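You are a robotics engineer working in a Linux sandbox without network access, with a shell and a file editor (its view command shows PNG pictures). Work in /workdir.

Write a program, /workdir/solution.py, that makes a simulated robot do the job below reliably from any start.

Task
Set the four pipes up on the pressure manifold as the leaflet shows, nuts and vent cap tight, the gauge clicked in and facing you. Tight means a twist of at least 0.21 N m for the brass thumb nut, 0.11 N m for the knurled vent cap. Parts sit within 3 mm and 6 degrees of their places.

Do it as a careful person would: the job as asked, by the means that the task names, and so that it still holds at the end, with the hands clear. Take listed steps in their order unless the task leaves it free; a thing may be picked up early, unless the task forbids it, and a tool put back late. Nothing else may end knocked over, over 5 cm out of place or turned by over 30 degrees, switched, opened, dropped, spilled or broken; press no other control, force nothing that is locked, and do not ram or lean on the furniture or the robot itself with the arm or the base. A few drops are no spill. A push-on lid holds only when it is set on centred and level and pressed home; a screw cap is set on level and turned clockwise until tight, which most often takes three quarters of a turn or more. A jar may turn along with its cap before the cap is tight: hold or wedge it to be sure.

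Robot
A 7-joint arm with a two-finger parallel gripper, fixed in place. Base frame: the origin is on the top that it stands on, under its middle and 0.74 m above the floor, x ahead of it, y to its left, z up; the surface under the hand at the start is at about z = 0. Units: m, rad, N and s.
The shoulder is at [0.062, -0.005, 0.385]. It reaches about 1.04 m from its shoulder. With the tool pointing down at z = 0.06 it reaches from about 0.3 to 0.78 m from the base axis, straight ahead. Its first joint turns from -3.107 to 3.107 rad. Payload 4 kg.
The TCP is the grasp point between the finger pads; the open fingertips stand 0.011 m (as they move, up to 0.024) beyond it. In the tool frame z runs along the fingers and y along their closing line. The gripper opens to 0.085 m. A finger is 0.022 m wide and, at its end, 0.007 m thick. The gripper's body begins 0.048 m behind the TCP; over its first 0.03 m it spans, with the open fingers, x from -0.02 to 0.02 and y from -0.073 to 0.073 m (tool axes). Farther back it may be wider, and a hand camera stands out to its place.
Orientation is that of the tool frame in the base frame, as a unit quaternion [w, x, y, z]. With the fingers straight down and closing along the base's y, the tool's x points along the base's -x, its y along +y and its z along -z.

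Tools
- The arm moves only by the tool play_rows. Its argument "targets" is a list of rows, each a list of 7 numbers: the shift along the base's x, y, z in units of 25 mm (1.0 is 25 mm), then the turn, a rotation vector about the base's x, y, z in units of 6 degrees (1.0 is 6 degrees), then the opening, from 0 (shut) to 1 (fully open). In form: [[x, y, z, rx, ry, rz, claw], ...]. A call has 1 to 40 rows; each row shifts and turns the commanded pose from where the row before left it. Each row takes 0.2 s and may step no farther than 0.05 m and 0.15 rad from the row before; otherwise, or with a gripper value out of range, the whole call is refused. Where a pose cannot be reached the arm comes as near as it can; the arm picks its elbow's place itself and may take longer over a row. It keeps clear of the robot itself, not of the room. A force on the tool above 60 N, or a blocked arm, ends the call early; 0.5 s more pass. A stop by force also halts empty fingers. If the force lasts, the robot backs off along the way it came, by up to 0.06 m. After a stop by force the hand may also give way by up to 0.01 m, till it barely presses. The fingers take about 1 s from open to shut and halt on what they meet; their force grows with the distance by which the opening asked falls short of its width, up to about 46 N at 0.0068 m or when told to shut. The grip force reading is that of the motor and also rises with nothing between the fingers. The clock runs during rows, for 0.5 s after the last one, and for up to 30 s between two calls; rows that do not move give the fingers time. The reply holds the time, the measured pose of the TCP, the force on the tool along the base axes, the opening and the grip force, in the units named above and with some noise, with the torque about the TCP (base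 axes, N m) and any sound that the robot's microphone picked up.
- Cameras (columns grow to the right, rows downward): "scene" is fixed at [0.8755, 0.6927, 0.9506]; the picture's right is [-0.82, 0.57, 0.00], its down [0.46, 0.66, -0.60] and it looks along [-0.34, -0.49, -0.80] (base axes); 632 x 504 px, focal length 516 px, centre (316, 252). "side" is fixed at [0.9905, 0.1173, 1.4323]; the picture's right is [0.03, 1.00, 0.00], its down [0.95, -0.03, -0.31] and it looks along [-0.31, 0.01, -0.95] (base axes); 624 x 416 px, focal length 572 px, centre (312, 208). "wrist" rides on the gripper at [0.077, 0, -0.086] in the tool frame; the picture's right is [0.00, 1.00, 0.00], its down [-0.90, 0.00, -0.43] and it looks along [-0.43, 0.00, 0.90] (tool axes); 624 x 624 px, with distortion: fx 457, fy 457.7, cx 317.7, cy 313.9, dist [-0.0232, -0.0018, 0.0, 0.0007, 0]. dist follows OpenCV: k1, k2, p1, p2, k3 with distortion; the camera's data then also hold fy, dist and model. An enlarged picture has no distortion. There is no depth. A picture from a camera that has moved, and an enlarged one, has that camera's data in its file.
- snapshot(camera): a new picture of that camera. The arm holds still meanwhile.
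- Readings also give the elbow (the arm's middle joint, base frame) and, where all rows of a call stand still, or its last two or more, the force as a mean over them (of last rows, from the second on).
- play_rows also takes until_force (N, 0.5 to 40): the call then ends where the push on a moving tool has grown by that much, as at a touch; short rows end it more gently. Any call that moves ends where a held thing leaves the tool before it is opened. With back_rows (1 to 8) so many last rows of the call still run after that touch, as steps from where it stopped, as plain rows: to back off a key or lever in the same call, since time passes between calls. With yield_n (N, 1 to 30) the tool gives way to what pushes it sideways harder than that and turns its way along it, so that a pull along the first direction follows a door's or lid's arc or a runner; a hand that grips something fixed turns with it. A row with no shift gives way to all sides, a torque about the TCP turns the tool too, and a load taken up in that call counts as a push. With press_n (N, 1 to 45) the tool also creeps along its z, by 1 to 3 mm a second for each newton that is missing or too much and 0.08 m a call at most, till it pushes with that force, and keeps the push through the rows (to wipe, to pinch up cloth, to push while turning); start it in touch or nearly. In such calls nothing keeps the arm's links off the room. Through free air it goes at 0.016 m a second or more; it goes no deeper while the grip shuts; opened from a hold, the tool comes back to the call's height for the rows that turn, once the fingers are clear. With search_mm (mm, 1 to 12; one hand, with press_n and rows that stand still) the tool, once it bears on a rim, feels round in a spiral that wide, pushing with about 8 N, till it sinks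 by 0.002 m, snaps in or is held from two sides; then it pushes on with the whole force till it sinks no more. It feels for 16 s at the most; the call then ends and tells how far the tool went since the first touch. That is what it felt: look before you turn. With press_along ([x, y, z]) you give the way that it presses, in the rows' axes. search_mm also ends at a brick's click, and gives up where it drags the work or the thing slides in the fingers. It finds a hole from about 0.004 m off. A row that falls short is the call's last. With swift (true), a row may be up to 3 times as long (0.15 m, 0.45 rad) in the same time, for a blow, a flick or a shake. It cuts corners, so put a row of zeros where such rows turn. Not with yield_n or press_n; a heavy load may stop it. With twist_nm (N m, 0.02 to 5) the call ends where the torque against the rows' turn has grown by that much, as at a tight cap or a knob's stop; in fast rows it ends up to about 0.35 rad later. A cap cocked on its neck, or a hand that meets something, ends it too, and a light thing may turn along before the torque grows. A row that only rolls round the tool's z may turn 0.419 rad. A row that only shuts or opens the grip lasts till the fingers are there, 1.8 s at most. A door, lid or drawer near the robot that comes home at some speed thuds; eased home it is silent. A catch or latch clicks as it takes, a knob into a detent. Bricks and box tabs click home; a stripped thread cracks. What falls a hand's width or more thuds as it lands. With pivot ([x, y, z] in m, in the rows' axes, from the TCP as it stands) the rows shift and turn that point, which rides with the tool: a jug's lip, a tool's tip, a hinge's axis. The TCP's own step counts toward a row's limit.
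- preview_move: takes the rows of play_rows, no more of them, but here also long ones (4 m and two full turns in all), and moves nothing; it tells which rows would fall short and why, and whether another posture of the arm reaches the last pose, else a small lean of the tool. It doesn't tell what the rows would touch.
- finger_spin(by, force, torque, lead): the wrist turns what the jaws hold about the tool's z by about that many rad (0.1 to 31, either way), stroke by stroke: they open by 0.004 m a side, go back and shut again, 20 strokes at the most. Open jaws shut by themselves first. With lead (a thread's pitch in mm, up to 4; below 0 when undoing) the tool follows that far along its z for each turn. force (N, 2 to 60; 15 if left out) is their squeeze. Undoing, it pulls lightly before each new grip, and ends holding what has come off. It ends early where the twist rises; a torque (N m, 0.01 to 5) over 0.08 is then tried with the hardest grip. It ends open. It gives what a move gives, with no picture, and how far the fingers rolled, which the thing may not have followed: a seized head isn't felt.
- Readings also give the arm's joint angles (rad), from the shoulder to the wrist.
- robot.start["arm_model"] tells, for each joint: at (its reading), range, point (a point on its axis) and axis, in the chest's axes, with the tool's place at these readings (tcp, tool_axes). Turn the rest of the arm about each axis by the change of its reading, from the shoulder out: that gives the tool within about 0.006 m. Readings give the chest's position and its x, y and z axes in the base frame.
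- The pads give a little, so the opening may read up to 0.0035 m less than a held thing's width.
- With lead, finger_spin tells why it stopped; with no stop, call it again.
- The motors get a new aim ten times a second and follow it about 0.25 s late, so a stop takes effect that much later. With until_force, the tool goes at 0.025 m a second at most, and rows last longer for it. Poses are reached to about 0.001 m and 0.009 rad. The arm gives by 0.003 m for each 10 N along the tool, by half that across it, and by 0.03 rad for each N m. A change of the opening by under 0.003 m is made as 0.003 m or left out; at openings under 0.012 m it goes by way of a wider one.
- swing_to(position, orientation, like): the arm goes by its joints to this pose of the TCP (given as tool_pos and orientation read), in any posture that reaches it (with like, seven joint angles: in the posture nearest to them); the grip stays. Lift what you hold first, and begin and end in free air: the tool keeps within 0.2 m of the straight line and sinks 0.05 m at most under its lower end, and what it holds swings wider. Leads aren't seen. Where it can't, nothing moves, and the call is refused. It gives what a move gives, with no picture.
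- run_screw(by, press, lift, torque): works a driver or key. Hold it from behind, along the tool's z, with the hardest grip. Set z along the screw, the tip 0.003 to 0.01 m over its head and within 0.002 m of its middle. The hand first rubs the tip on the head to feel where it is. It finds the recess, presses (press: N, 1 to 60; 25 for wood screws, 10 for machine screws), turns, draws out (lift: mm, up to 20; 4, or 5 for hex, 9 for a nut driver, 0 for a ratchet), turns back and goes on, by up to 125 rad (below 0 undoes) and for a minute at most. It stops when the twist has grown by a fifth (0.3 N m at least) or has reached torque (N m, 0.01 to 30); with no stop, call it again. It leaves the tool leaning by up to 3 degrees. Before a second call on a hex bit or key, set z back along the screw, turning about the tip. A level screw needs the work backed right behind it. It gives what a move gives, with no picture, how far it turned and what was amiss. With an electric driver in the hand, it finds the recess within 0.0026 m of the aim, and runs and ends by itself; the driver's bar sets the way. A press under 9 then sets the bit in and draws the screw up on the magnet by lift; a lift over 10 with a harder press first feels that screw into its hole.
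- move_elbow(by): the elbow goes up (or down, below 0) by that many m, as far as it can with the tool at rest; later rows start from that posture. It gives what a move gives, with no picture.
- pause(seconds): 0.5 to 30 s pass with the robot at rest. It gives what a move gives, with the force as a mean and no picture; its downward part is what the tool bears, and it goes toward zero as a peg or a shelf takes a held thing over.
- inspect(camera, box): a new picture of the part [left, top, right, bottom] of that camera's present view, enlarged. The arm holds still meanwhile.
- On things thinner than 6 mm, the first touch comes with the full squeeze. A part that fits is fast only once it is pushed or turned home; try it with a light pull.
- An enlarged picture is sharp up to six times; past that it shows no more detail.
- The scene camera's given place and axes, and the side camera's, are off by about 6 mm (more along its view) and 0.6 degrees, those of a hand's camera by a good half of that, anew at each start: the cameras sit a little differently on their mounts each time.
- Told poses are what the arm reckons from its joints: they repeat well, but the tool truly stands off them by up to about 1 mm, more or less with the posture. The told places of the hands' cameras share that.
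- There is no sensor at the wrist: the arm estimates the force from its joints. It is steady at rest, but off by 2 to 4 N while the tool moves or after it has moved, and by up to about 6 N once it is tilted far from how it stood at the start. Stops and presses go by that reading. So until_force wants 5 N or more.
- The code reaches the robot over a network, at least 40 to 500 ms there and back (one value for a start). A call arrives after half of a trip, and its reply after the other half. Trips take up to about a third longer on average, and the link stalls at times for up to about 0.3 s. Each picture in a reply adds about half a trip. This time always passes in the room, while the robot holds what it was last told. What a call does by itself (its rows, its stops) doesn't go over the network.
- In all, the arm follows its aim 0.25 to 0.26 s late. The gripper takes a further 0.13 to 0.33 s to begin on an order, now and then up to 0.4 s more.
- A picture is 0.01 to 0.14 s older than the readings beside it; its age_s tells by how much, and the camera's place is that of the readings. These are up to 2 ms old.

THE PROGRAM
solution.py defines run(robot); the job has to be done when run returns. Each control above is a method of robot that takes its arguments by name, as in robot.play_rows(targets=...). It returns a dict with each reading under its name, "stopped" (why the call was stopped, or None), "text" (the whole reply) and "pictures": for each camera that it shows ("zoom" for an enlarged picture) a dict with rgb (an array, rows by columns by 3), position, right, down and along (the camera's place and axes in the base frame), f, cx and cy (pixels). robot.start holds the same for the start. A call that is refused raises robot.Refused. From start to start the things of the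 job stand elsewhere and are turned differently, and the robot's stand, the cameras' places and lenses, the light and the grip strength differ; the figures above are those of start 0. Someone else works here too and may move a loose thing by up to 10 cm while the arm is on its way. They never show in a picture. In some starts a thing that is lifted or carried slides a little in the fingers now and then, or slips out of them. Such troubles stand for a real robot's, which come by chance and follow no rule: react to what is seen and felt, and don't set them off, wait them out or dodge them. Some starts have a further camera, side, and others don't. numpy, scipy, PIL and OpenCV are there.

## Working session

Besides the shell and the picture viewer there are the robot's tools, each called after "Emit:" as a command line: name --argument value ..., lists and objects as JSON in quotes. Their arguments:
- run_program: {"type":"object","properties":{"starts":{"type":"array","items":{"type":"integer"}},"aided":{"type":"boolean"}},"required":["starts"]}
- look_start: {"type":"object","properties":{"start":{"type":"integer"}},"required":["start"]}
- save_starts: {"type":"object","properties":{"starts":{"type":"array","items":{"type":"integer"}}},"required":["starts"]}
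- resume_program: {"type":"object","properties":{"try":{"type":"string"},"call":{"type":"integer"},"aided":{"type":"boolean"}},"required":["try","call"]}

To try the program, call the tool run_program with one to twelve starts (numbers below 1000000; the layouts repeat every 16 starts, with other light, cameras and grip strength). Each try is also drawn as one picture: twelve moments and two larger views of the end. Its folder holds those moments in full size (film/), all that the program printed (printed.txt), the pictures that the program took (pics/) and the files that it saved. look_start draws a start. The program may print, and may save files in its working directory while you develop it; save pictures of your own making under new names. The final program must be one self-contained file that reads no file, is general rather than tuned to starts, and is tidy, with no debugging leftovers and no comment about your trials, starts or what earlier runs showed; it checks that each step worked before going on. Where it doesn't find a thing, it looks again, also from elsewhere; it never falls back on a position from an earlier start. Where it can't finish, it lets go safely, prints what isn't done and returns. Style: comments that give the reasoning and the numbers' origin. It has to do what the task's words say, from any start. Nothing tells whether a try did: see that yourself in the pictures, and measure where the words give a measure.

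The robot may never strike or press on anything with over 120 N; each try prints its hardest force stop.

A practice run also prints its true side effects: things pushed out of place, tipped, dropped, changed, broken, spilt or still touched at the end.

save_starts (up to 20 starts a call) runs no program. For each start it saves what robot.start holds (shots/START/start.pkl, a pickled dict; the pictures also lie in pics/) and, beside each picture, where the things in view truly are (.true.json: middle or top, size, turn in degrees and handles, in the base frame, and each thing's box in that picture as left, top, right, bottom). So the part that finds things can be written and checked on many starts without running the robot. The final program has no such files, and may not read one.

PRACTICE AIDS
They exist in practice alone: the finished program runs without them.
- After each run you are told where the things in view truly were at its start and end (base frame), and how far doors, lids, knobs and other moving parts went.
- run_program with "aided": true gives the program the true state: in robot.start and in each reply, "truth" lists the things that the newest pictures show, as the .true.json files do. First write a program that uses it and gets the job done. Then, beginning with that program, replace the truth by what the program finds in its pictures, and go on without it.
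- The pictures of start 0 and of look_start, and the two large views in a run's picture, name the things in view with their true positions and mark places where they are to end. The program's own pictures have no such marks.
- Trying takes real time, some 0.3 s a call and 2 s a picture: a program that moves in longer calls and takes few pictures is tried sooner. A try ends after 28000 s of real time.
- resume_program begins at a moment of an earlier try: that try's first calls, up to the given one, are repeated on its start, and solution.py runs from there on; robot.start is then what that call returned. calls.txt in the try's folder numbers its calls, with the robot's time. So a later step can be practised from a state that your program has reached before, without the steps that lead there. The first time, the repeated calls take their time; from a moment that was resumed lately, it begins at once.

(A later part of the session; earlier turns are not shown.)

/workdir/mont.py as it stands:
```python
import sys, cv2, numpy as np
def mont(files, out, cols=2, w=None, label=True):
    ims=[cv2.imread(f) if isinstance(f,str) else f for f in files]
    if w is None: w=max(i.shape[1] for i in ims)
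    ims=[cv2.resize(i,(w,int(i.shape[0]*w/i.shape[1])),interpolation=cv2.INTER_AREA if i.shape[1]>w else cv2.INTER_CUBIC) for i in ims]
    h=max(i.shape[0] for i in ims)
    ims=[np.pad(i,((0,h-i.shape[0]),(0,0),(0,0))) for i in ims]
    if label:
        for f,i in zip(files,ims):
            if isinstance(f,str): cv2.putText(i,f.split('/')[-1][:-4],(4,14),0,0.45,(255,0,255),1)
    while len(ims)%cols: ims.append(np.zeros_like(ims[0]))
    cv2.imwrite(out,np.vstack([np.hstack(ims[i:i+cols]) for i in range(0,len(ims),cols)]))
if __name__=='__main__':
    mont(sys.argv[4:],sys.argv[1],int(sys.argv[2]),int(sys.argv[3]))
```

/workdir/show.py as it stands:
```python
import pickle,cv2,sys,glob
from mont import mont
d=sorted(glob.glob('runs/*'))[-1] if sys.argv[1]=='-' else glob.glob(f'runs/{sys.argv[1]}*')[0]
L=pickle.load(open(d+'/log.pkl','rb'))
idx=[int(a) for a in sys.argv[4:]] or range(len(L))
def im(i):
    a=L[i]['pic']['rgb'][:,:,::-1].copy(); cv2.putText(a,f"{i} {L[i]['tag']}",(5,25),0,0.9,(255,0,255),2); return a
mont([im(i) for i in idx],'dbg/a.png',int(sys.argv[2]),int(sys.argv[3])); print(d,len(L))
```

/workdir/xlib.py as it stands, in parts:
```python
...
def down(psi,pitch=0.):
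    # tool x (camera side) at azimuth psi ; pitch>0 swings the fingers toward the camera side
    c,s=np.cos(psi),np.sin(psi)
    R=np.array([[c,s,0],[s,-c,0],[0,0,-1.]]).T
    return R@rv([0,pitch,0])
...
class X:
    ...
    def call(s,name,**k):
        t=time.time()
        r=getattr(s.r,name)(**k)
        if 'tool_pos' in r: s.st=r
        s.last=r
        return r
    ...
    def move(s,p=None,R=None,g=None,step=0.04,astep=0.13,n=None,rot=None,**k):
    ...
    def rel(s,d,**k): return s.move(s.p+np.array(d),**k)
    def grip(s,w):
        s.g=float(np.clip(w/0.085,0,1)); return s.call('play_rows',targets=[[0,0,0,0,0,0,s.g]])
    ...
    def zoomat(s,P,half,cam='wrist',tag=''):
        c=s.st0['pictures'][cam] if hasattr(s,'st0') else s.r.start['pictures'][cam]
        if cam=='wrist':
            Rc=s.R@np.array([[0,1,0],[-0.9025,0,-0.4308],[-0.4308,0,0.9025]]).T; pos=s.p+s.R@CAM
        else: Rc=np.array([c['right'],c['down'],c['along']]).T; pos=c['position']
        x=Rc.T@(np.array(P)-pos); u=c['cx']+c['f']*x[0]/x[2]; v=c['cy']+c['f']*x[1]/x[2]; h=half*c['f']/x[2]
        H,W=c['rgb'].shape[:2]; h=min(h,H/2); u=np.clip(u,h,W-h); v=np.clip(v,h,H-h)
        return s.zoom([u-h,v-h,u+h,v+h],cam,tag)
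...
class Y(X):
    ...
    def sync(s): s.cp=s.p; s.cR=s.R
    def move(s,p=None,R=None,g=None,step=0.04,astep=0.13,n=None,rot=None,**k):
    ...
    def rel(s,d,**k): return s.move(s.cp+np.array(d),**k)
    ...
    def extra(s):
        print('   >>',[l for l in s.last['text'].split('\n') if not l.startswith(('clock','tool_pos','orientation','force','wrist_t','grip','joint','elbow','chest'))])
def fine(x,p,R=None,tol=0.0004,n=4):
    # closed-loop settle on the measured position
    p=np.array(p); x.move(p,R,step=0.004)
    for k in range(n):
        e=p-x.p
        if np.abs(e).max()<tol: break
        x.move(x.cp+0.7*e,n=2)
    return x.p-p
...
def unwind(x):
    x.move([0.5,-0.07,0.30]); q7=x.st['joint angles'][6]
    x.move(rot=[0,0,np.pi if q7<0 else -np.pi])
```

View /workdir/dbg/a.png

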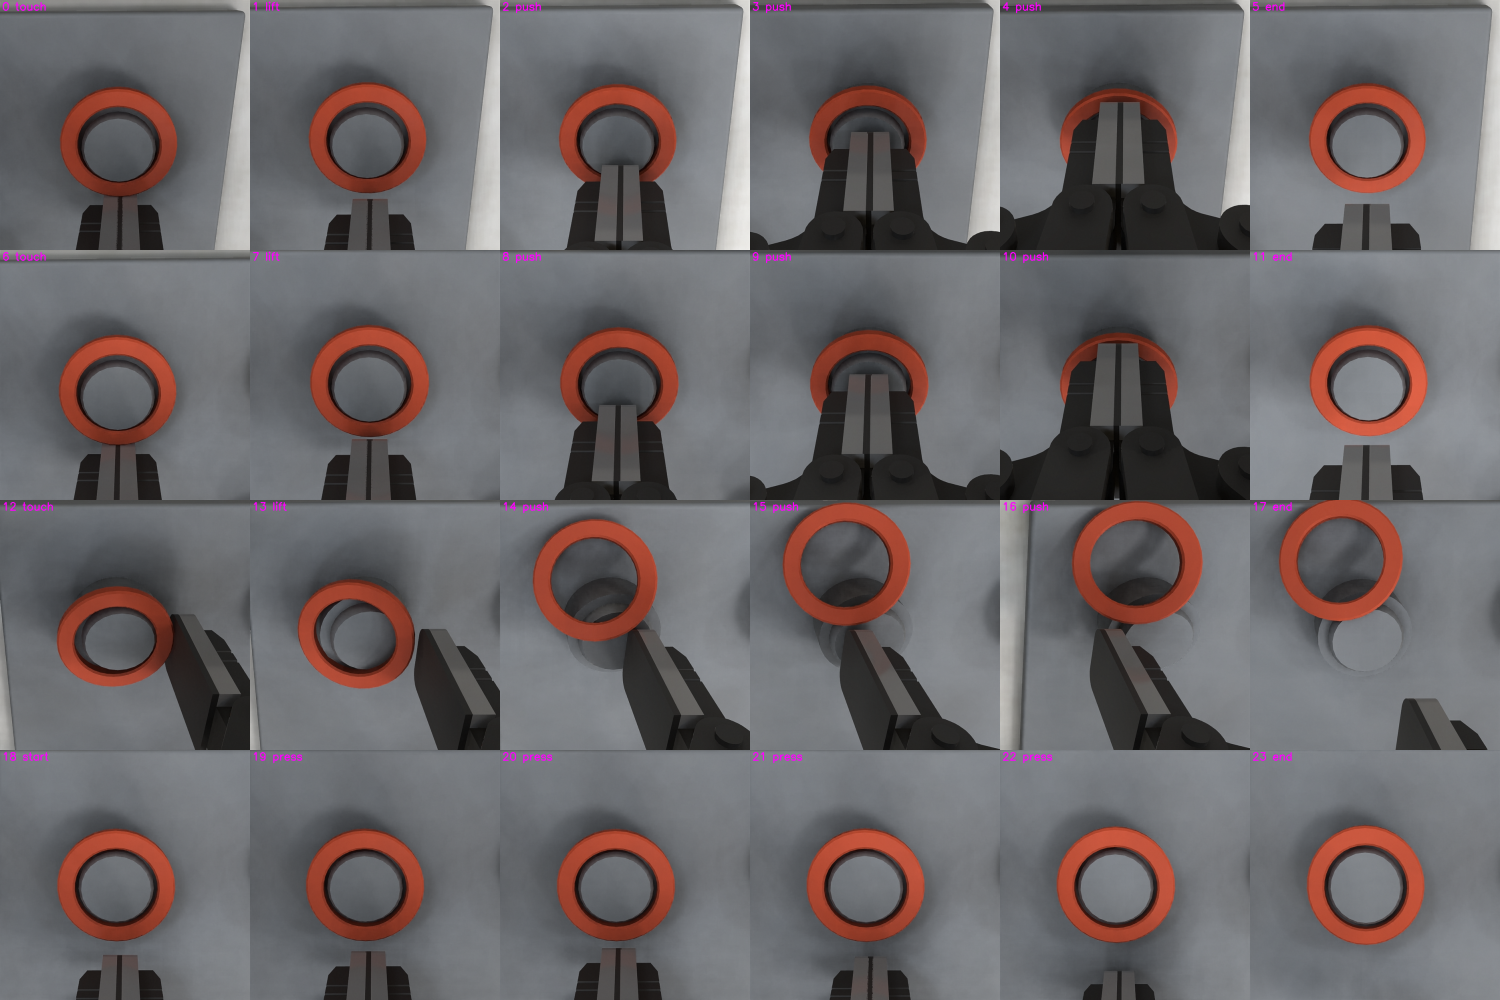

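```bash
cd /workdir
cat > solution.py <<'E'
import sys; sys.path.insert(0,'/workdir')
from xlib import *
def run(robot):
    x=Y(robot); D=np.radians; unwind(x)
    def s(t): print(t,np.round(x.p*1e3,1),x.st['grip_width'],'F',x.st['force'],(x.st['stopped'] or '')[:45])
    def z(tag,d=0.03,h=0.05): x.zoomat(x.p-[0,0,d],h,tag=tag)
    H=0.27
    def pick(c,zz,R,w):
        x.move([*x.cp[:2],H]); x.move([*c,H],R,g=w/0.085); x.move([*c,zz+0.02]); fine(x,[*c,zz],tol=0.0006,n=2); x.grip(0); s('pick'); x.rel([0,0,0.02],step=0.005); x.move([*c,H])
    def place(c,z0,z1,R,w,tag,F=10):
        x.move([*c,H],R); x.move([*c,z0+0.015]); fine(x,[*c,z0],tol=0.0005,n=3)
        x.move([*x.cp[:2],z1-0.005],step=0.002,until_force=F); s(tag+f' want {z1}')
        if w: x.grip(w); x.move([*x.cp[:2],H])
    R=down(D(90)); ports=[(0.4829,0.2393+d) for d in (-0.075,-0.025,0.025,0.075)]
    # lying yellow pipe is stood up first
    for c,b,port in (((0.410,-0.096),0.008,0),((0.429,-0.226),0,1),((0.514,-0.256),0,2)):
        pick(c,b+0.088,R,0.05); place(ports[port],0.043+0.088,0.020+0.088,R,0.045,'pipe')
    for c,b,port in (((0.535,-0.060),0.008,0),((0.648,-0.236),0,1),((0.616,0.118),0,2)):
        pick(c,b+0.037,R,0.05); place(ports[port],0.113+0.037,0.098+0.037,R,0.048,'stopper')
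    x.zoomat([0.483,0.24,0.12],0.09,tag='stoppers')
    pick((0.526,0.494),0.044,down(D(2)),0.055); H=0.24
    x.move([0.4829,0.2393,H],R); x.zoomat([0.483,0.36,0.2],0.05,tag='yoke')
    place((0.4829,0.2393),0.157+0.024,0.124+0.024,R,0.046,'yoke')
    x.zoomat([0.483,0.32,0.13],0.09,tag='yoke')
    for c,b,y in (((0.534,0.412),0,0.3573),((0.530,0.545),0.008,0.1213)):
        pick(c,b+0.030,down(0),0.045); place((0.4829,y),0.157+0.030,0.134+0.030,down(0),0,'nut',F=6); z('nut')
        for k in range(3):
            r=x.call('finger_spin',by=12,force=15,torque=0.3,lead=1.25); s('spin'); x.extra(); z('spun'); x.sync(); x.g=x.st['grip_width']/0.085
            if 'twist' in r['text'] or 'tight' in r['text']: break
        x.grip(0.045)
E
```

```text
(no output)
```

Emit:
run_program --starts '[0]' --aided true

```text
start 0: the program ran to its end; ended at 586 s after 149 calls; force stops 0; side effects: none; picture: runs/018_start0/film.png
truly, at the start (base frame, m): pressure manifold middle [0.507, 0.24, 0.077], turned 90.0 degrees; flat gasket middle [0.605, 0.015, 0.022], turned 90.0 degrees; blue test pipe middle [0.41, -0.096, 0.053], turned 16.0 degrees; brass stopper middle [0.648, -0.236, 0.02], turned 160.0 degrees; flat gasket middle [0.535, 0.015, 0.022], turned 90.0 degrees; green test pipe middle [0.429, -0.226, 0.045], turned 55.0 degrees; brass stopper middle [0.535, -0.06, 0.028], turned 90.0 degrees; flat gasket middle [0.465, 0.015, 0.022], turned 90.0 degrees; black test pipe middle [0.514, -0.256, 0.045], turned 76.0 degrees; brass stopper middle [0.473, -0.11, 0.028], turned 39.0 degrees; flat gasket middle [0.395, 0.015, 0.022], turned 90.0 degrees; yellow test pipe middle [0.289, -0.096, 0.015], turned 92.0 degrees; brass stopper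 middle [0.616, 0.118, 0.02], turned -135.0 degrees; clamp yoke middle [0.526, 0.494, 0.025], turned -178.0 degrees; brass thumb nut middle [0.534, 0.412, 0.008], turned -18.0 degrees; brass thumb nut middle [0.53, 0.545, 0.016], turned -176.0 degrees
truly, at the end (base frame, m): pressure manifold middle [0.507, 0.24, 0.077], turned 90.0 degrees; flat gasket middle [0.605, 0.015, 0.022], turned 90.0 degrees; blue test pipe middle [0.483, 0.165, 0.066], turned 15.0 degrees; brass stopper middle [0.483, 0.215, 0.119], turned 161.0 degrees; flat gasket middle [0.535, 0.015, 0.022], turned 90.0 degrees; green test pipe middle [0.483, 0.214, 0.066], turned 55.0 degrees; brass stopper middle [0.483, 0.165, 0.119], turned 90.0 degrees; flat gasket middle [0.465, 0.015, 0.022], turned 90.0 degrees; black test pipe middle [0.483, 0.265, 0.066], turned 76.0 degrees; brass stopper middle [0.473, -0.11, 0.028], turned 39.0 degrees; flat gasket middle [0.395, 0.015, 0.022], turned 90.0 degrees; yellow test pipe middle [0.289, -0.096, 0.015], turned 92.0 degrees; brass stopper middle [0.483, 0.265, 0.119], turned -135.0 degrees; clamp yoke middle [0.483, 0.24, 0.13], turned -90.0 degrees; brass thumb nut middle [0.484, 0.358, 0.147], turned 82.0 degrees; brass thumb nut middle [0.483, 0.122, 0.147], turned -68.0 degrees
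pick [410.4 -95.7  95.4] 0.0308 F [0.7, 1.0, 0.2] 
pipe want 0.108 [483.1 164.5 108.3] 0.0308 F [0.1, 0.1, -0.2] stopped in row 14: the force on the tool chan
pick [ 428.6 -225.9   88. ] 0.0319 F [0.5, -0.6, 0.7] 
pipe want 0.108 [483.  214.4 109. ] 0.0319 F [0.0, 0.1, 2.1] stopped in row 15: the force on the tool chan
pick [ 513.8 -256.4   88.2] 0.0308 F [1.6, -1.8, 1.3] 
pipe want 0.108 [482.9 264.1 109.2] 0.0308 F [2.0, 0.8, 0.0] stopped in row 15: the force on the tool chan
pick [535.2 -60.4  44.7] 0.0359 F [0.7, -0.6, -0.2] 
stopper want 0.135 [483.3 164.6 135.8] 0.0359 F [0.8, 0.2, -0.4] stopped in row 10: the force on the tool chan
pick [ 647.6 -236.1   37.5] 0.0359 F [1.0, -0.1, 1.8] 
stopper want 0.135 [482.9 214.6 136.6] 0.0359 F [0.7, -0.3, 0.6] stopped in row 10: the force on the tool chan
pick [615.9 117.5  38.1] 0.0359 F [-0.5, -1.2, 2.5] 
stopper want 0.135 [483.3 264.5 137.3] 0.0359 F [1.2, 0.8, 0.0] stopped in row 10: the force on the tool chan
pick [526.3 493.9  43.9] 0.034 F [0.8, 0.3, -0.8] 
yoke want 0.148 [483.2 239.2 149. ] 0.034 F [2.1, -0.5, -2.3] stopped in row 20: the force on the tool chan
pick [534.4 412.3  29.9] 0.0293 F [0.3, 0.6, 0.3] 
nut want 0.164 [483.6 357.2 176.4] 0.0293 F [2.0, 0.7, -1.1] stopped in row 9: the force on the tool chang
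spin [484.  357.1 174.4] 0.0441 F [-0.3, -0.1, 0.2] 
   >> ['mean force: [-0.3, -0.07, 0.22]', 'fingers rolled: 12.008', 'strokes: 5']
spin [483.8 357.8 172.6] 0.0441 F [0.3, -1.1, -0.4] 
   >> ['mean force: [0.45, -1.18, -0.31]', 'fingers rolled: 12.008', 'strokes: 5']
spin [483.8 356.8 172. ] 0.0441 F [2.3, 0.2, -1.8] 
   >> ['mean force: [2.32, 0.26, -1.85]', 'fingers rolled: 12.008', 'strokes: 5']
pick [530.1 545.2  38.8] 0.03 F [0.5, 1.7, -0.1] 
nut want 0.164 [482.7 121.3 177.2] 0.03 F [1.4, 0.4, -1.0] stopped in row 7: the force on the tool chang
spin [483.  121.1 175.3] 0.0448 F [0.8, 0.0, -0.9] 
   >> ['mean force: [0.93, 0.05, -0.86]', 'fingers rolled: 12.008', 'strokes: 5']
spin [482.7 121.7 174.3] 0.0445 F [1.0, 0.7, -1.0] 
   >> ['mean force: [1.07, 0.61, -0.96]', 'fingers rolled: 12.008', 'strokes: 5']
spin [482.2 121.4 173.5] 0.0441 F [1.2, -0.3, -0.9] 
   >> ['mean force: [1.25, -0.3, -0.87]', 'fingers rolled: 12.008', 'strokes: 5']
```

```bash
cd /workdir && python show.py - 4 330
```

```text
runs/018_start0 11
```

View /workdir/dbg/a.png

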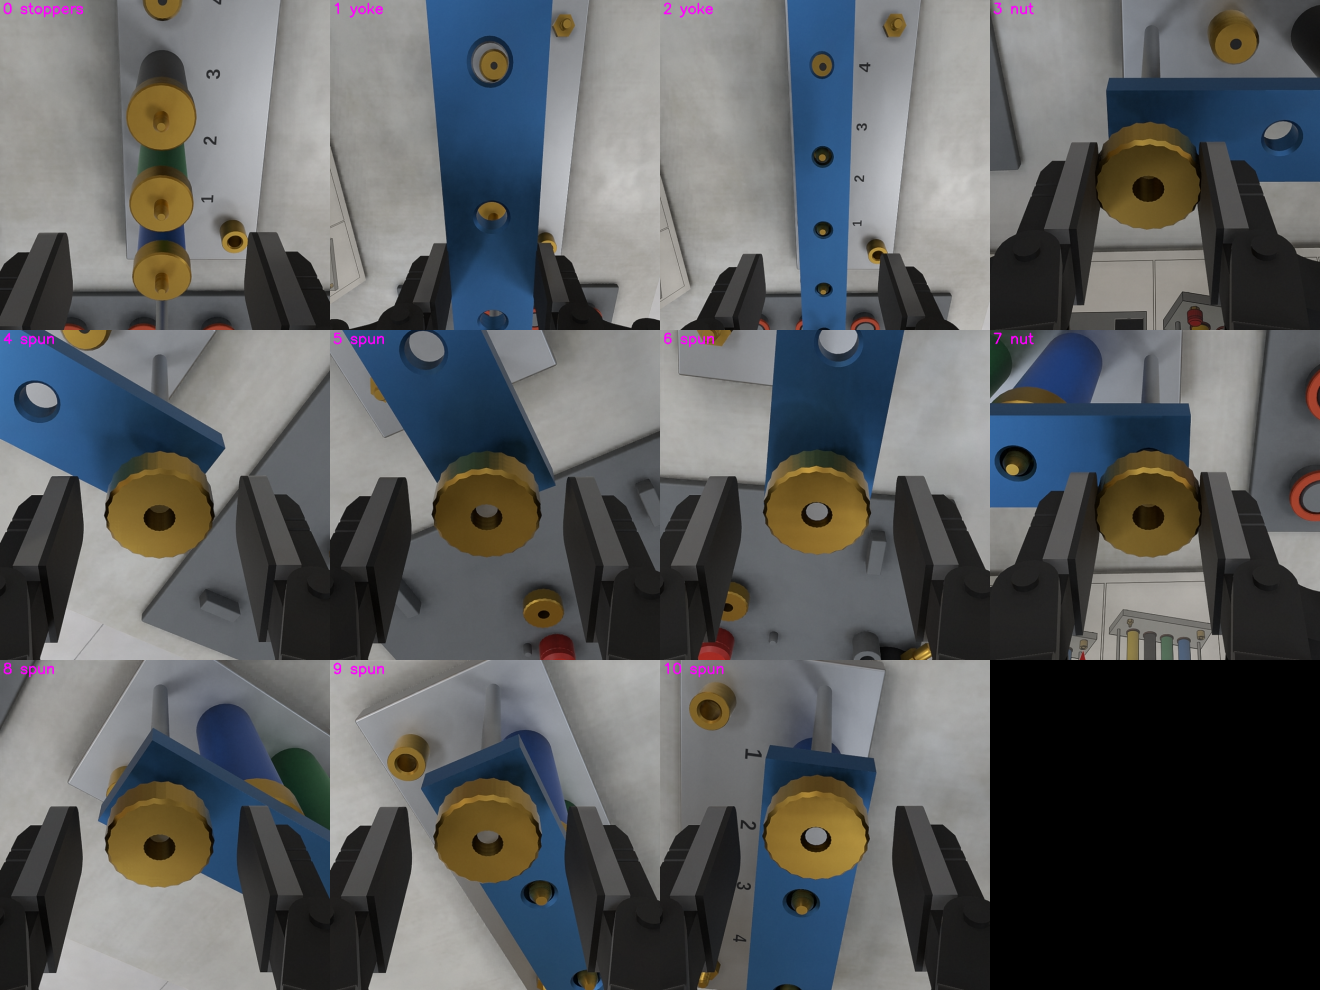

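```bash
cd /workdir
cat > solution.py <<'E'
import sys; sys.path.insert(0,'/workdir')
from xlib import *
def run(robot):
    x=Y(robot); D=np.radians
    def s(t): print(t,x.st['clock'],np.round(x.p*1e3,1),x.st['grip_width'],'F',x.st['force'],x.st['wrist_torque'],(x.st['stopped'] or ''))
    def z(tag,d=0.03,h=0.05): x.zoomat(x.p-[0,0,d],h,tag=tag)
    x.r.start['pictures'].setdefault('wrist',x.call('snapshot',camera='wrist')['pictures']['wrist'])
    x.move([0.4829,0.1213,0.168])
    r=x.call('finger_spin',by=31,force=15,torque=0.3,lead=1.25); s('spin'); x.extra(); print(r.keys()); z('spun'); x.sync(); x.g=x.st['grip_width']/0.085
    r=x.call('finger_spin',by=2,force=40,torque=0.3,lead=1.25); s('spin'); x.extra(); x.sync()
    H=0.24
    x.move([*x.cp[:2],H]); 
    print(x.call('preview_move',targets=[[4,0,0,0,0,0,1],[16,0,0,0,0,0,1]])['text'])
    print(x.call('preview_move',targets=[[0,0,0,0,0,50,1]])['text'])
    r=x.call('preview_move',targets=[[1,0,0,0,0,0,1]]); print(r)
    x.move([0.55,0.5,H],down(D(40))); x.call('snapshot',camera='wrist'); x.zoomat([0.55,0.58,0.02],0.1,tag='cap')
E
```

```text
(no output)
```

Emit:
resume_program --try "018_start0" --call 149 --aided true

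```text
start 0: the program ran to its end; ended at 624 s after 12 calls; force stops 0; side effects: none; picture: runs/019_start0/film.png
truly, at the start (base frame, m): pressure manifold middle [0.507, 0.24, 0.077], turned 90.0 degrees; flat gasket middle [0.605, 0.015, 0.022], turned 90.0 degrees; blue test pipe middle [0.41, -0.096, 0.053], turned 16.0 degrees; brass stopper middle [0.648, -0.236, 0.02], turned 160.0 degrees; flat gasket middle [0.535, 0.015, 0.022], turned 90.0 degrees; green test pipe middle [0.429, -0.226, 0.045], turned 55.0 degrees; brass stopper middle [0.535, -0.06, 0.028], turned 90.0 degrees; flat gasket middle [0.465, 0.015, 0.022], turned 90.0 degrees; black test pipe middle [0.514, -0.256, 0.045], turned 76.0 degrees; brass stopper middle [0.473, -0.11, 0.028], turned 39.0 degrees; flat gasket middle [0.395, 0.015, 0.022], turned 90.0 degrees; yellow test pipe middle [0.289, -0.096, 0.015], turned 92.0 degrees; brass stopper middle [0.616, 0.118, 0.02], turned -135.0 degrees; clamp yoke middle [0.526, 0.494, 0.025], turned -178.0 degrees; brass thumb nut middle [0.534, 0.412, 0.008], turned -18.0 degrees; brass thumb nut middle [0.53, 0.545, 0.016], turned -176.0 degrees
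truly, at the end (base frame, m): pressure manifold middle [0.507, 0.24, 0.077], turned 90.0 degrees; flat gasket middle [0.605, 0.015, 0.022], turned 90.0 degrees; blue test pipe middle [0.483, 0.165, 0.066], turned 15.0 degrees; brass stopper middle [0.483, 0.215, 0.119], turned 161.0 degrees; flat gasket middle [0.535, 0.015, 0.022], turned 90.0 degrees; green test pipe middle [0.483, 0.214, 0.066], turned 55.0 degrees; brass stopper middle [0.483, 0.165, 0.119], turned 90.0 degrees; flat gasket middle [0.465, 0.015, 0.022], turned 90.0 degrees; black test pipe middle [0.483, 0.265, 0.066], turned 76.0 degrees; brass stopper middle [0.473, -0.11, 0.028], turned 39.0 degrees; flat gasket middle [0.395, 0.015, 0.022], turned 90.0 degrees; yellow test pipe middle [0.289, -0.096, 0.015], turned 92.0 degrees; brass stopper middle [0.483, 0.265, 0.119], turned -135.0 degrees; clamp yoke middle [0.483, 0.24, 0.13], turned -90.0 degrees; brass thumb nut middle [0.484, 0.358, 0.147], turned 82.0 degrees; brass thumb nut middle [0.483, 0.122, 0.147], turned -175.0 degrees
.0 rad; no clear posture reaches the last pose from here)
every row is in reach
{'stopped': None, 'text': 'every row is in reach', 'every row is in reach': '', 'truth': [{'name': 'pressure manifold', 'centre': [0.507, 0.24, 0.077], 'size': [0.27, 0.11, 0.154], 'yaw': 90.0, 'tilt': 0, 'foot_top_z': [0.0, 0.154]}, {'name': 'flat gasket', 'centre': [0.605, 0.015, 0.022], 'size': [0.037, 0.037, 0.004], 'yaw': 90.0, 'tilt': 0, 'foot_top_z': [0.02, 0.024]}, {'name': 'blue test pipe', 'centre': [0.483, 0.165, 0.066], 'size': [0.032, 0.032, 0.09], 'yaw': 15.0, 'tilt': 0, 'foot_top_z': [0.021, 0.111]}, {'name': 'brass stopper', 'centre': [0.483, 0.215, 0.119], 'size': [0.036, 0.036, 0.039], 'yaw': 161.0, 'tilt': 0, 'foot_top_z':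 [0.099, 0.138]}, {'name': 'flat gasket', 'centre': [0.535, 0.015, 0.022], 'size': [0.037, 0.037, 0.004], 'yaw': 90.0, 'tilt': 0, 'foot_top_z': [0.02, 0.024]}, {'name': 'green test pipe', 'centre': [0.483, 0.214, 0.066], 'size': [0.032, 0.032, 0.09], 'yaw': 55.0, 'tilt': 0, 'foot_top_z': [0.021, 0.111]}, {'name': 'brass stopper', 'centre': [0.483, 0.165, 0.119], 'size': [0.036, 0.036, 0.039], 'yaw': 90.0, 'tilt': 0, 'foot_top_z': [0.099, 0.138]}, {'name': 'flat gasket', 'centre': [0.465, 0.015, 0.022], 'size': [0.037, 0.037, 0.004], 'yaw': 90.0, 'tilt': 0, 'foot_top_z': [0.02, 0.024]}, {'name': 'black test pipe', 'centre': [0.483, 0.265, 0.066], 'size': [0.032, 0.032, 0.09], 'yaw': 76.0, 'tilt': 0, 'foot_top_z': [0.021, 0.111]}, {'name': 'brass stopper', 'centre': [0.473, -0.11, 0.028], 'size': [0.036, 0.036, 0.039], 'yaw': 39.0, 'tilt': 4, 'foot_top_z': [0.007, 0.05]}, {'name': 'flat gasket', 'centre': [0.395, 0.015, 0.022], 'size': [0.037, 0.037, 0.004], 'yaw': 90.0, 'tilt': 0, 'foot_top_z': [0.02, 0.024]}, {'name': 'yellow test pipe', 'centre': [0.289, -0.096, 0.015], 'size': [0.032, 0.032, 0.09], 'yaw': 92.0, 'tilt': 90, 'foot_top_z': [-0.004, 0.035]}, {'name': 'brass stopper', 'centre': [0.483, 0.265, 0.119], 'size': [0.036, 0.036, 0.039], 'yaw': -135.0, 'tilt': 0, 'foot_top_z': [0.099, 0.138]}, {'name': 'clamp yoke', 'centre': [0.483, 0.24, 0.13], 'size': [0.262, 0.034, 0.01], 'yaw': -90.0, 'tilt': 0, 'foot_top_z': [0.125, 0.135]}, {'name': 'brass thumb nut', 'centre': [0.484, 0.358, 0.147], 'size': [0.03, 0.03, 0.016], 'yaw': 82.0, 'tilt': 0, 'foot_top_z': [0.139, 0.155]}, {'name': 'brass thumb nut', 'centre': [0.483, 0.122, 0.147], 'size': [0.03, 0.03, 0.016], 'yaw': -175.0, 'tilt': 0, 'foot_top_z': [0.139, 0.155]}], 'pictures': {}}
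```

```bash
cd /workdir && cut -c1-420 runs/019_start0/printed.txt | head -12
```

```text
spin 603.3 [481.9 120.8 167.5] 0.0445 F [1.0, 0.0, -0.4] [0.12, 0.14, 0.04] the twist at the wrist rose to the torque asked for
   >> ['mean force: [0.99, -0.01, -0.33]', 'fingers rolled: 1.536', 'strokes: 3', 'stopped: the twist at the wrist rose to the torque asked for']
dict_keys(['stopped', 'text', 'clock', 'tool_pos', 'orientation', 'force', 'mean force', 'wrist_torque', 'grip_width', 'gripper_force', 'joint angles', 'elbow', 'chest position', 'chest axes', 'fingers rolled', 'strokes', 'truth', 'pictures'])
spin 616.4 [481.9 120.7 167.4] 0.0445 F [1.3, 0.1, 0.5] [0.1, 0.22, 0.05] the twist at the wrist rose to the torque asked for
   >> ['mean force: [1.27, 0.13, 0.49]', 'fingers rolled: 0.017', 'strokes: 2', 'stopped: the twist at the wrist rose to the torque asked for']
would fall short: row 2 (row 2: joint 4 at its end (1 is at the shoulder); short by 0.206 m and 0.0 rad; no clear posture reaches the last pose from here)
every row is in reach
{'stopped': None, 'text': 'every row is in reach', 'every row is in reach': '', 'truth': [{'name': 'pressure manifold', 'centre': [0.507, 0.24, 0.077], 'size': [0.27, 0.11, 0.154], 'yaw': 90.0, 'tilt': 0, 'foot_top_z': [0.0, 0.154]}, {'name': 'flat gasket', 'centre': [0.605, 0.015, 0.022], 'size': [0.037, 0.037, 0.004], 'yaw': 90.0, 'tilt': 0, 'foot_top_z': [0.02, 0.024]}, {'name': 'blue test pipe', 'centre': [0.483,
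```

```bash
cd /workdir
python - <<'E'
import json,glob,numpy as np,pickle
from mont import mont
import cv2
for s in range(16):
    th={}
    for f in glob.glob(f'shots/{s}/pics/*.true.json'):
        for t in json.load(open(f))['things']: th[tuple(t['centre'])]=t
    P=np.array(list(th)); r=np.hypot(P[:,0],P[:,1]); a=np.degrees(np.arctan2(P[:,1],P[:,0]))
    st=pickle.load(open(f'shots/{s}/start.pkl','rb'))
    print(s,len(P),'r %.2f %.2f az %.0f %.0f'%(r.min(),r.max(),a.min(),a.max()),st['tool_pos'],st['orientation'],st['joint angles'][2],st['joint angles'][6])
ims=[]
for s in range(16):
    f=glob.glob(f'shots/{s}/pics/*scene.png')[0]; ims.append(cv2.imread(f))
mont(ims,'dbg/a.png',4,480)
E
```

```text
0 16 r 0.30 0.76 az -28 46 [0.5392, -0.0671, 0.3138] [0.0, 0.0, 1.0, 0.0] 0.909 -2.564
1 16 r 0.44 0.76 az -41 35 [0.5432, -0.02, 0.346] [0.0, 0.0, 1.0, 0.0] 1.398 -2.433
2 16 r 0.50 0.96 az -19 56 [0.4564, 0.2885, 0.2827] [0.001, -0.002, 1.0, 0.0] -0.286 2.372
3 16 r 0.46 0.96 az -27 53 [0.4835, -0.2478, 0.3168] [0.0, 0.0, 1.0, 0.0] 0.436 -2.41
4 16 r 0.38 0.73 az -37 58 [0.3455, 0.3359, 0.261] [0.0, 0.0, 1.0, 0.0] -0.154 2.196
5 16 r 0.43 0.96 az -21 56 [0.5154, -0.1713, 0.3135] [0.0, -0.001, 1.0, 0.0] 0.693 -2.454
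6 16 r 0.37 0.93 az -35 53 [0.4097, 0.3571, 0.2599] [0.0, -0.001, 1.0, 0.0] -0.082 2.306
7 16 r 0.44 0.77 az -45 35 [0.4645, 0.308, 0.2553] [0.0, 0.0, 1.0, 0.0] -0.265 2.344
8 16 r 0.40 0.80 az -32 48 [0.5413, 0.0507, 0.34] [0.001, 0.001, 1.0, 0.0] -0.948 2.595
9 16 r 0.49 0.75 az -57 36 [0.55, -0.14, 0.3042] [0.0, -0.001, 1.0, 0.0] 0.827 -2.456
10 16 r 0.44 0.76 az -50 37 [0.5187, 0.2475, 0.2706] [0.0, 0.0, 1.0, 0.0] -0.501 2.381
11 16 r 0.39 0.77 az -43 43 [0.4541, 0.299, 0.2633] [0.0, 0.0, 1.0, 0.001] -0.243 2.363
12 16 r 0.40 0.84 az -26 49 [0.3615, 0.2309, 0.2675] [0.0, 0.001, 1.0, 0.0] -0.267 2.367
13 16 r 0.42 0.71 az -47 47 [0.4132, 0.3451, 0.2566] [0.001, 0.0, 1.0, 0.0] -0.143 2.29
14 16 r 0.33 0.86 az -77 2 [0.4248, -0.3384, 0.3093] [0.0, -0.001, 1.0, 0.0] 0.106 -2.34
15 16 r 0.33 0.80 az -25 48 [0.4087, 0.0881, 0.2712] [-0.001, 0.001, 1.0, 0.0] -0.906 2.438
```

View /workdir/dbg/a.png

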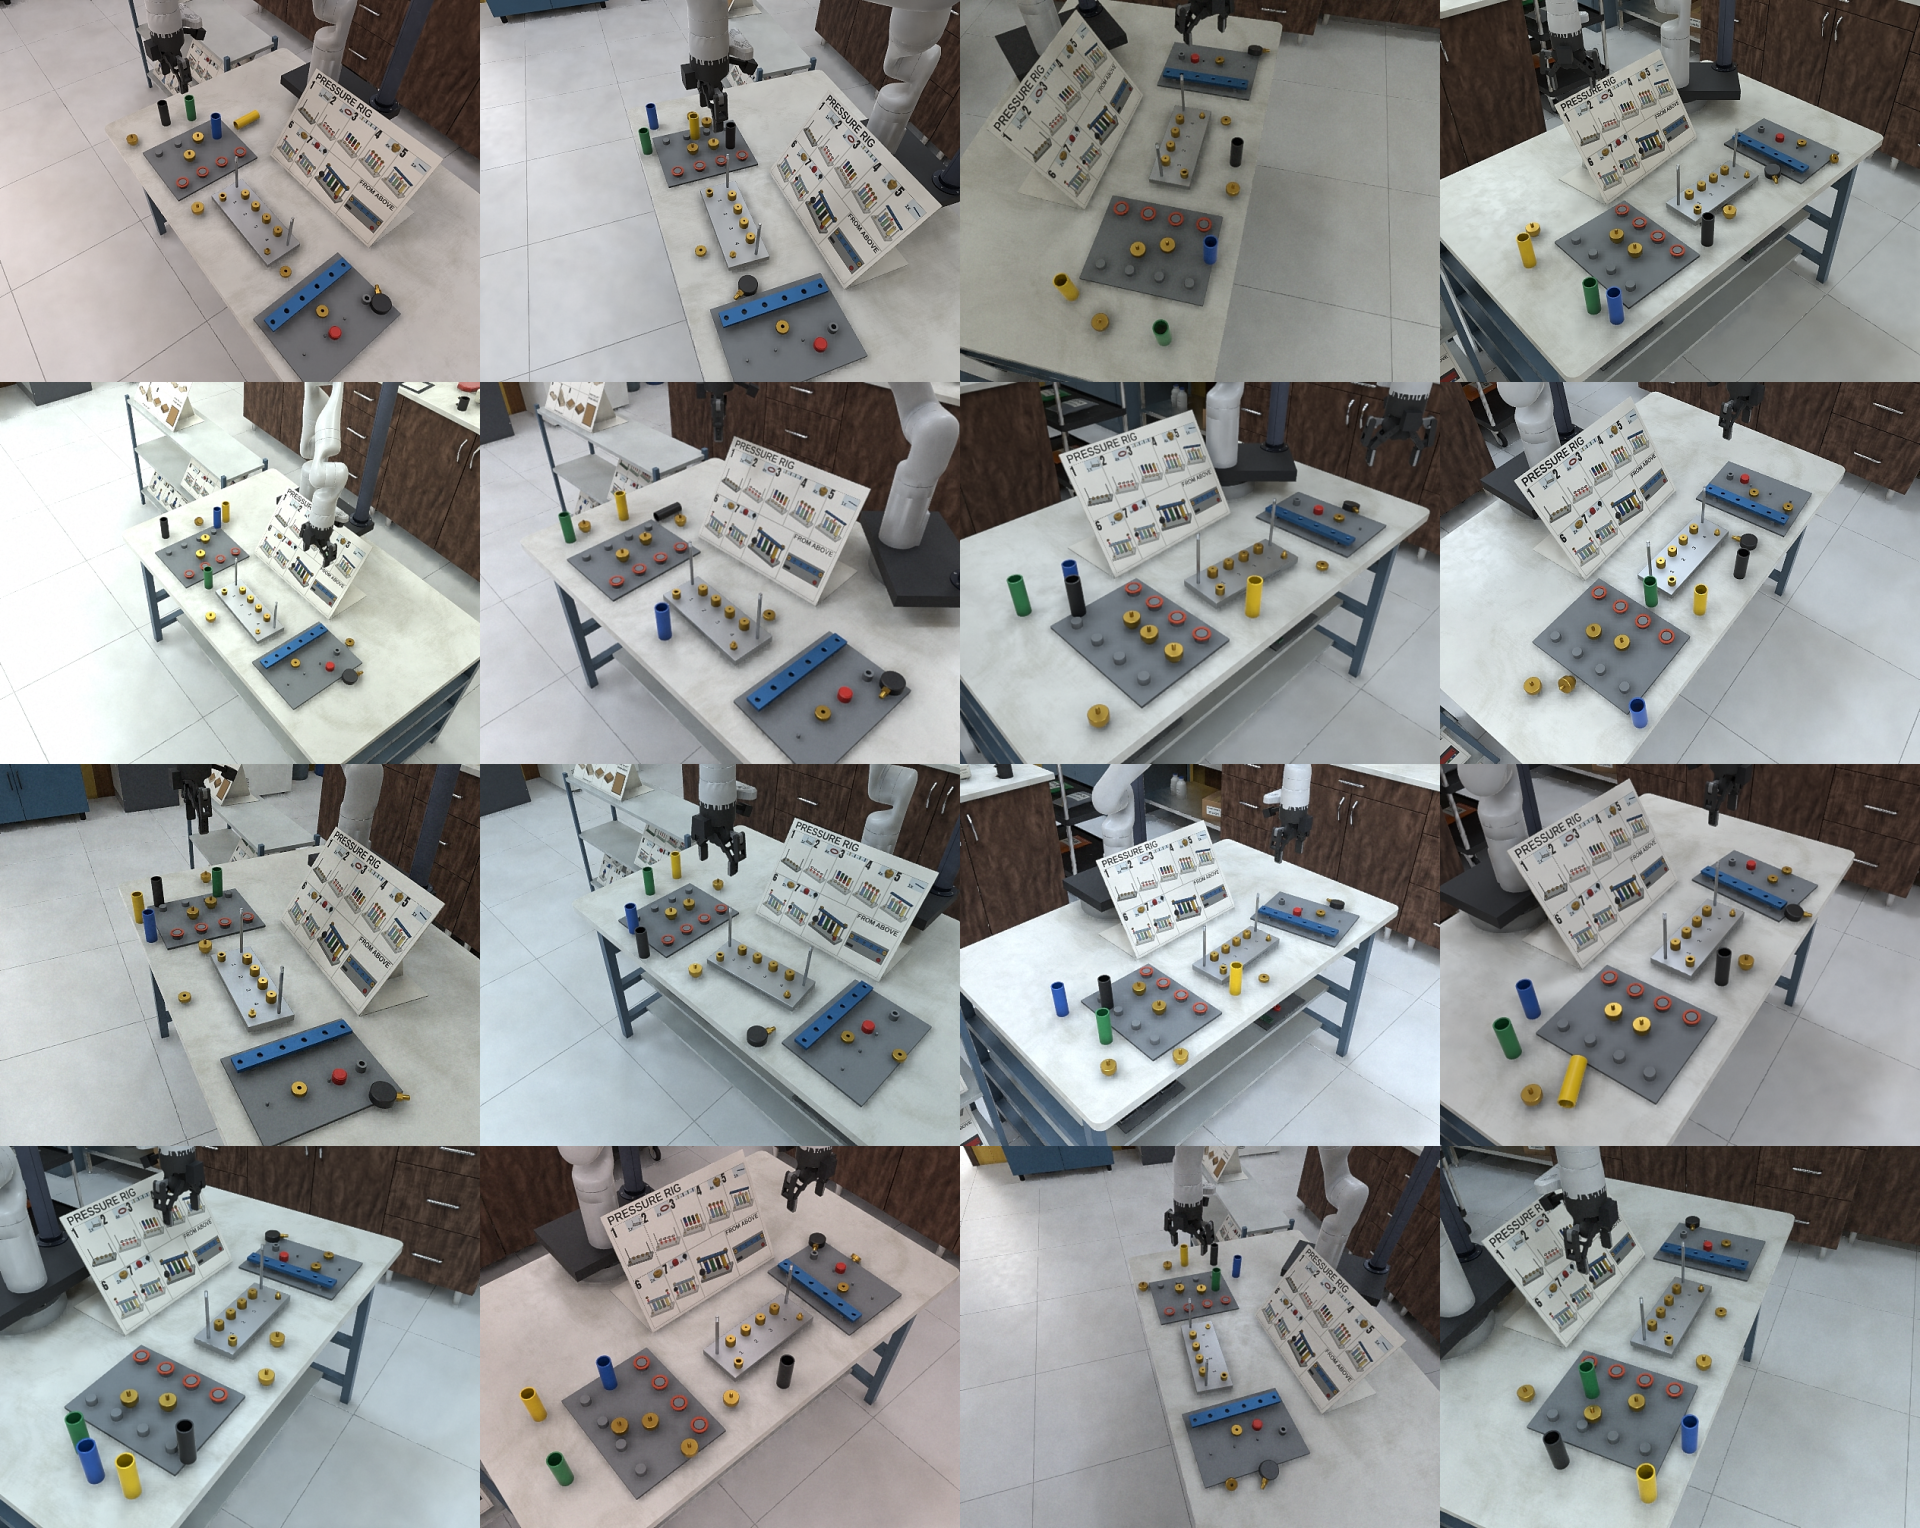

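```bash
cd /workdir && python - <<'E'
import json,glob,numpy as np,pickle
for s in range(16):
    th={}
    for f in glob.glob(f'shots/{s}/pics/*.true.json'):
        for t in json.load(open(f))['things']: th[tuple(t['centre'])]=t
    st=pickle.load(open(f'shots/{s}/start.pkl','rb'))
    r=lambda n:[round(float(np.hypot(t['centre'][0]-0.06,t['centre'][1])),2) for t in th.values() if n in t['name']]
    m=[t for t in th.values() if 'manifold' in t['name']][0]
    print(s,'gask',sorted(r('gasket')),'yoke',r('yoke'),'nuts',r('nut'),'man',r('manifold'),'front-az',round(m['yaw']-90-np.degrees(np.arctan2(m['centre'][1],m['centre'][0]-0.06))),m['foot_top_z'],np.round(st['arm_model']['joints'][0]['point'],3) if 'joints' in st['arm_model'] else '', st['chest position'])
print(st['arm_model'])
E
```

```text
0 gask [0.34, 0.41, 0.48, 0.55] yoke [0.68] nuts [0.63, 0.72] man [0.51] front-az -28 [0.0, 0.154]  [-0.0001, 0.0001, 0.3846]
1 gask [0.38, 0.45, 0.51, 0.58] yoke [0.53] nuts [0.57, 0.57] man [0.45] front-az -7 [0.0, 0.154]  [0.0002, 0.0, 0.3848]
2 gask [0.57, 0.61, 0.66, 0.72] yoke [0.46] nuts [0.56, 0.51] man [0.49] front-az 25 [0.0, 0.154]  [0.0, -0.0001, 0.385]
3 gask [0.58, 0.62, 0.66, 0.71] yoke [0.41] nuts [0.58, 0.46] man [0.48] front-az 33 [0.0, 0.154]  [-0.0001, -0.0001, 0.3847]
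4 gask [0.34, 0.41, 0.48, 0.55] yoke [0.63] nuts [0.6, 0.69] man [0.52] front-az -29 [0.0, 0.154]  [0.0, -0.0001, 0.3846]
5 gask [0.57, 0.61, 0.66, 0.72] yoke [0.45] nuts [0.38, 0.52] man [0.5] front-az 18 [0.0, 0.154]  [-0.0002, 0.0, 0.3849]
6 gask [0.54, 0.57, 0.61, 0.65] yoke [0.32] nuts [0.46, 0.37] man [0.43] front-az 35 [0.0, 0.154]  [0.0001, -0.0, 0.3848]
7 gask [0.38, 0.45, 0.51, 0.58] yoke [0.56] nuts [0.68, 0.59] man [0.43] front-az -7 [0.0, 0.154]  [0.0002, 0.0, 0.3849]
8 gask [0.34, 0.41, 0.48, 0.55] yoke [0.66] nuts [0.65, 0.76] man [0.52] front-az -34 [0.0, 0.154]  [-0.0, 0.0002, 0.385]
9 gask [0.44, 0.5, 0.55, 0.62] yoke [0.48] nuts [0.56, 0.53] man [0.45] front-az 9 [0.0, 0.154]  [-0.0001, -0.0001, 0.3848]
10 gask [0.38, 0.45, 0.51, 0.58] yoke [0.57] nuts [0.57, 0.64] man [0.45] front-az -4 [0.0, 0.154]  [-0.0, -0.0001, 0.3849]
11 gask [0.35, 0.41, 0.48, 0.55] yoke [0.57] nuts [0.73, 0.67] man [0.46] front-az -19 [0.0, 0.154]  [-0.0001, 0.0001, 0.3847]
12 gask [0.34, 0.41, 0.48, 0.55] yoke [0.67] nuts [0.8, 0.74] man [0.52] front-az -30 [0.0, 0.154]  [0.0001, -0.0001, 0.3848]
13 gask [0.36, 0.43, 0.49, 0.56] yoke [0.56] nuts [0.67, 0.62] man [0.47] front-az -15 [0.0, 0.154]  [0.0, -0.0, 0.3848]
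14 gask [0.35, 0.42, 0.49, 0.56] yoke [0.62] nuts [0.8, 0.67] man [0.53] front-az -205 [0.0, 0.154]  [0.0, 0.0, 0.3849]
15 gask [0.34, 0.41, 0.48, 0.55] yoke [0.66] nuts [0.63, 0.76] man [0.51] front-az -30 [0.0, 0.154]  [-0.0, 0.0001, 0.3849]
{'at': [-0.42603, 0.4496, -0.90652, 1.96838, 0.4386, 0.93358, 2.43822], 'range': [[-3.05433, 3.05433], [-2.19911, 2.19911], [-3.05433, 3.05433], [0.03491, 2.53073], [-3.05433, 3.05433], [-2.04204, 2.04204], [-3.05433, 3.05433]], 'point': [[0.06, 0.0, -0.1283], [0.0578, -0.0049, 0.0], [0.1384, -0.0485, 0.1895], [0.2191, -0.0808, 0.3812], [0.3444, 0.0328, 0.2592], [0.4093, 0.0879, 0.1961], [0.4089, 0.0881, 0.0286]], 'axis': [[0.0, 0.0, 1.0], [0.4133, 0.9106, 0.0], [-0.3957, 0.1796, -0.9007], [-0.3909, 0.8545, 0.3421], [-0.6131, -0.5189, 0.5957], [-0.6455, 0.7638, 0.0011], [0.0014, -0.0003, 1.0]], 'slides': [False, False, False, False, False, False, False], 'tcp': [0.4087, 0.0881, -0.1134], 'tool_axes': [[-1.0, 0.0017, 0.0014], [0.0017, 1.0, 0.0003], [-0.0014, 0.0003, -1.0]]}
```

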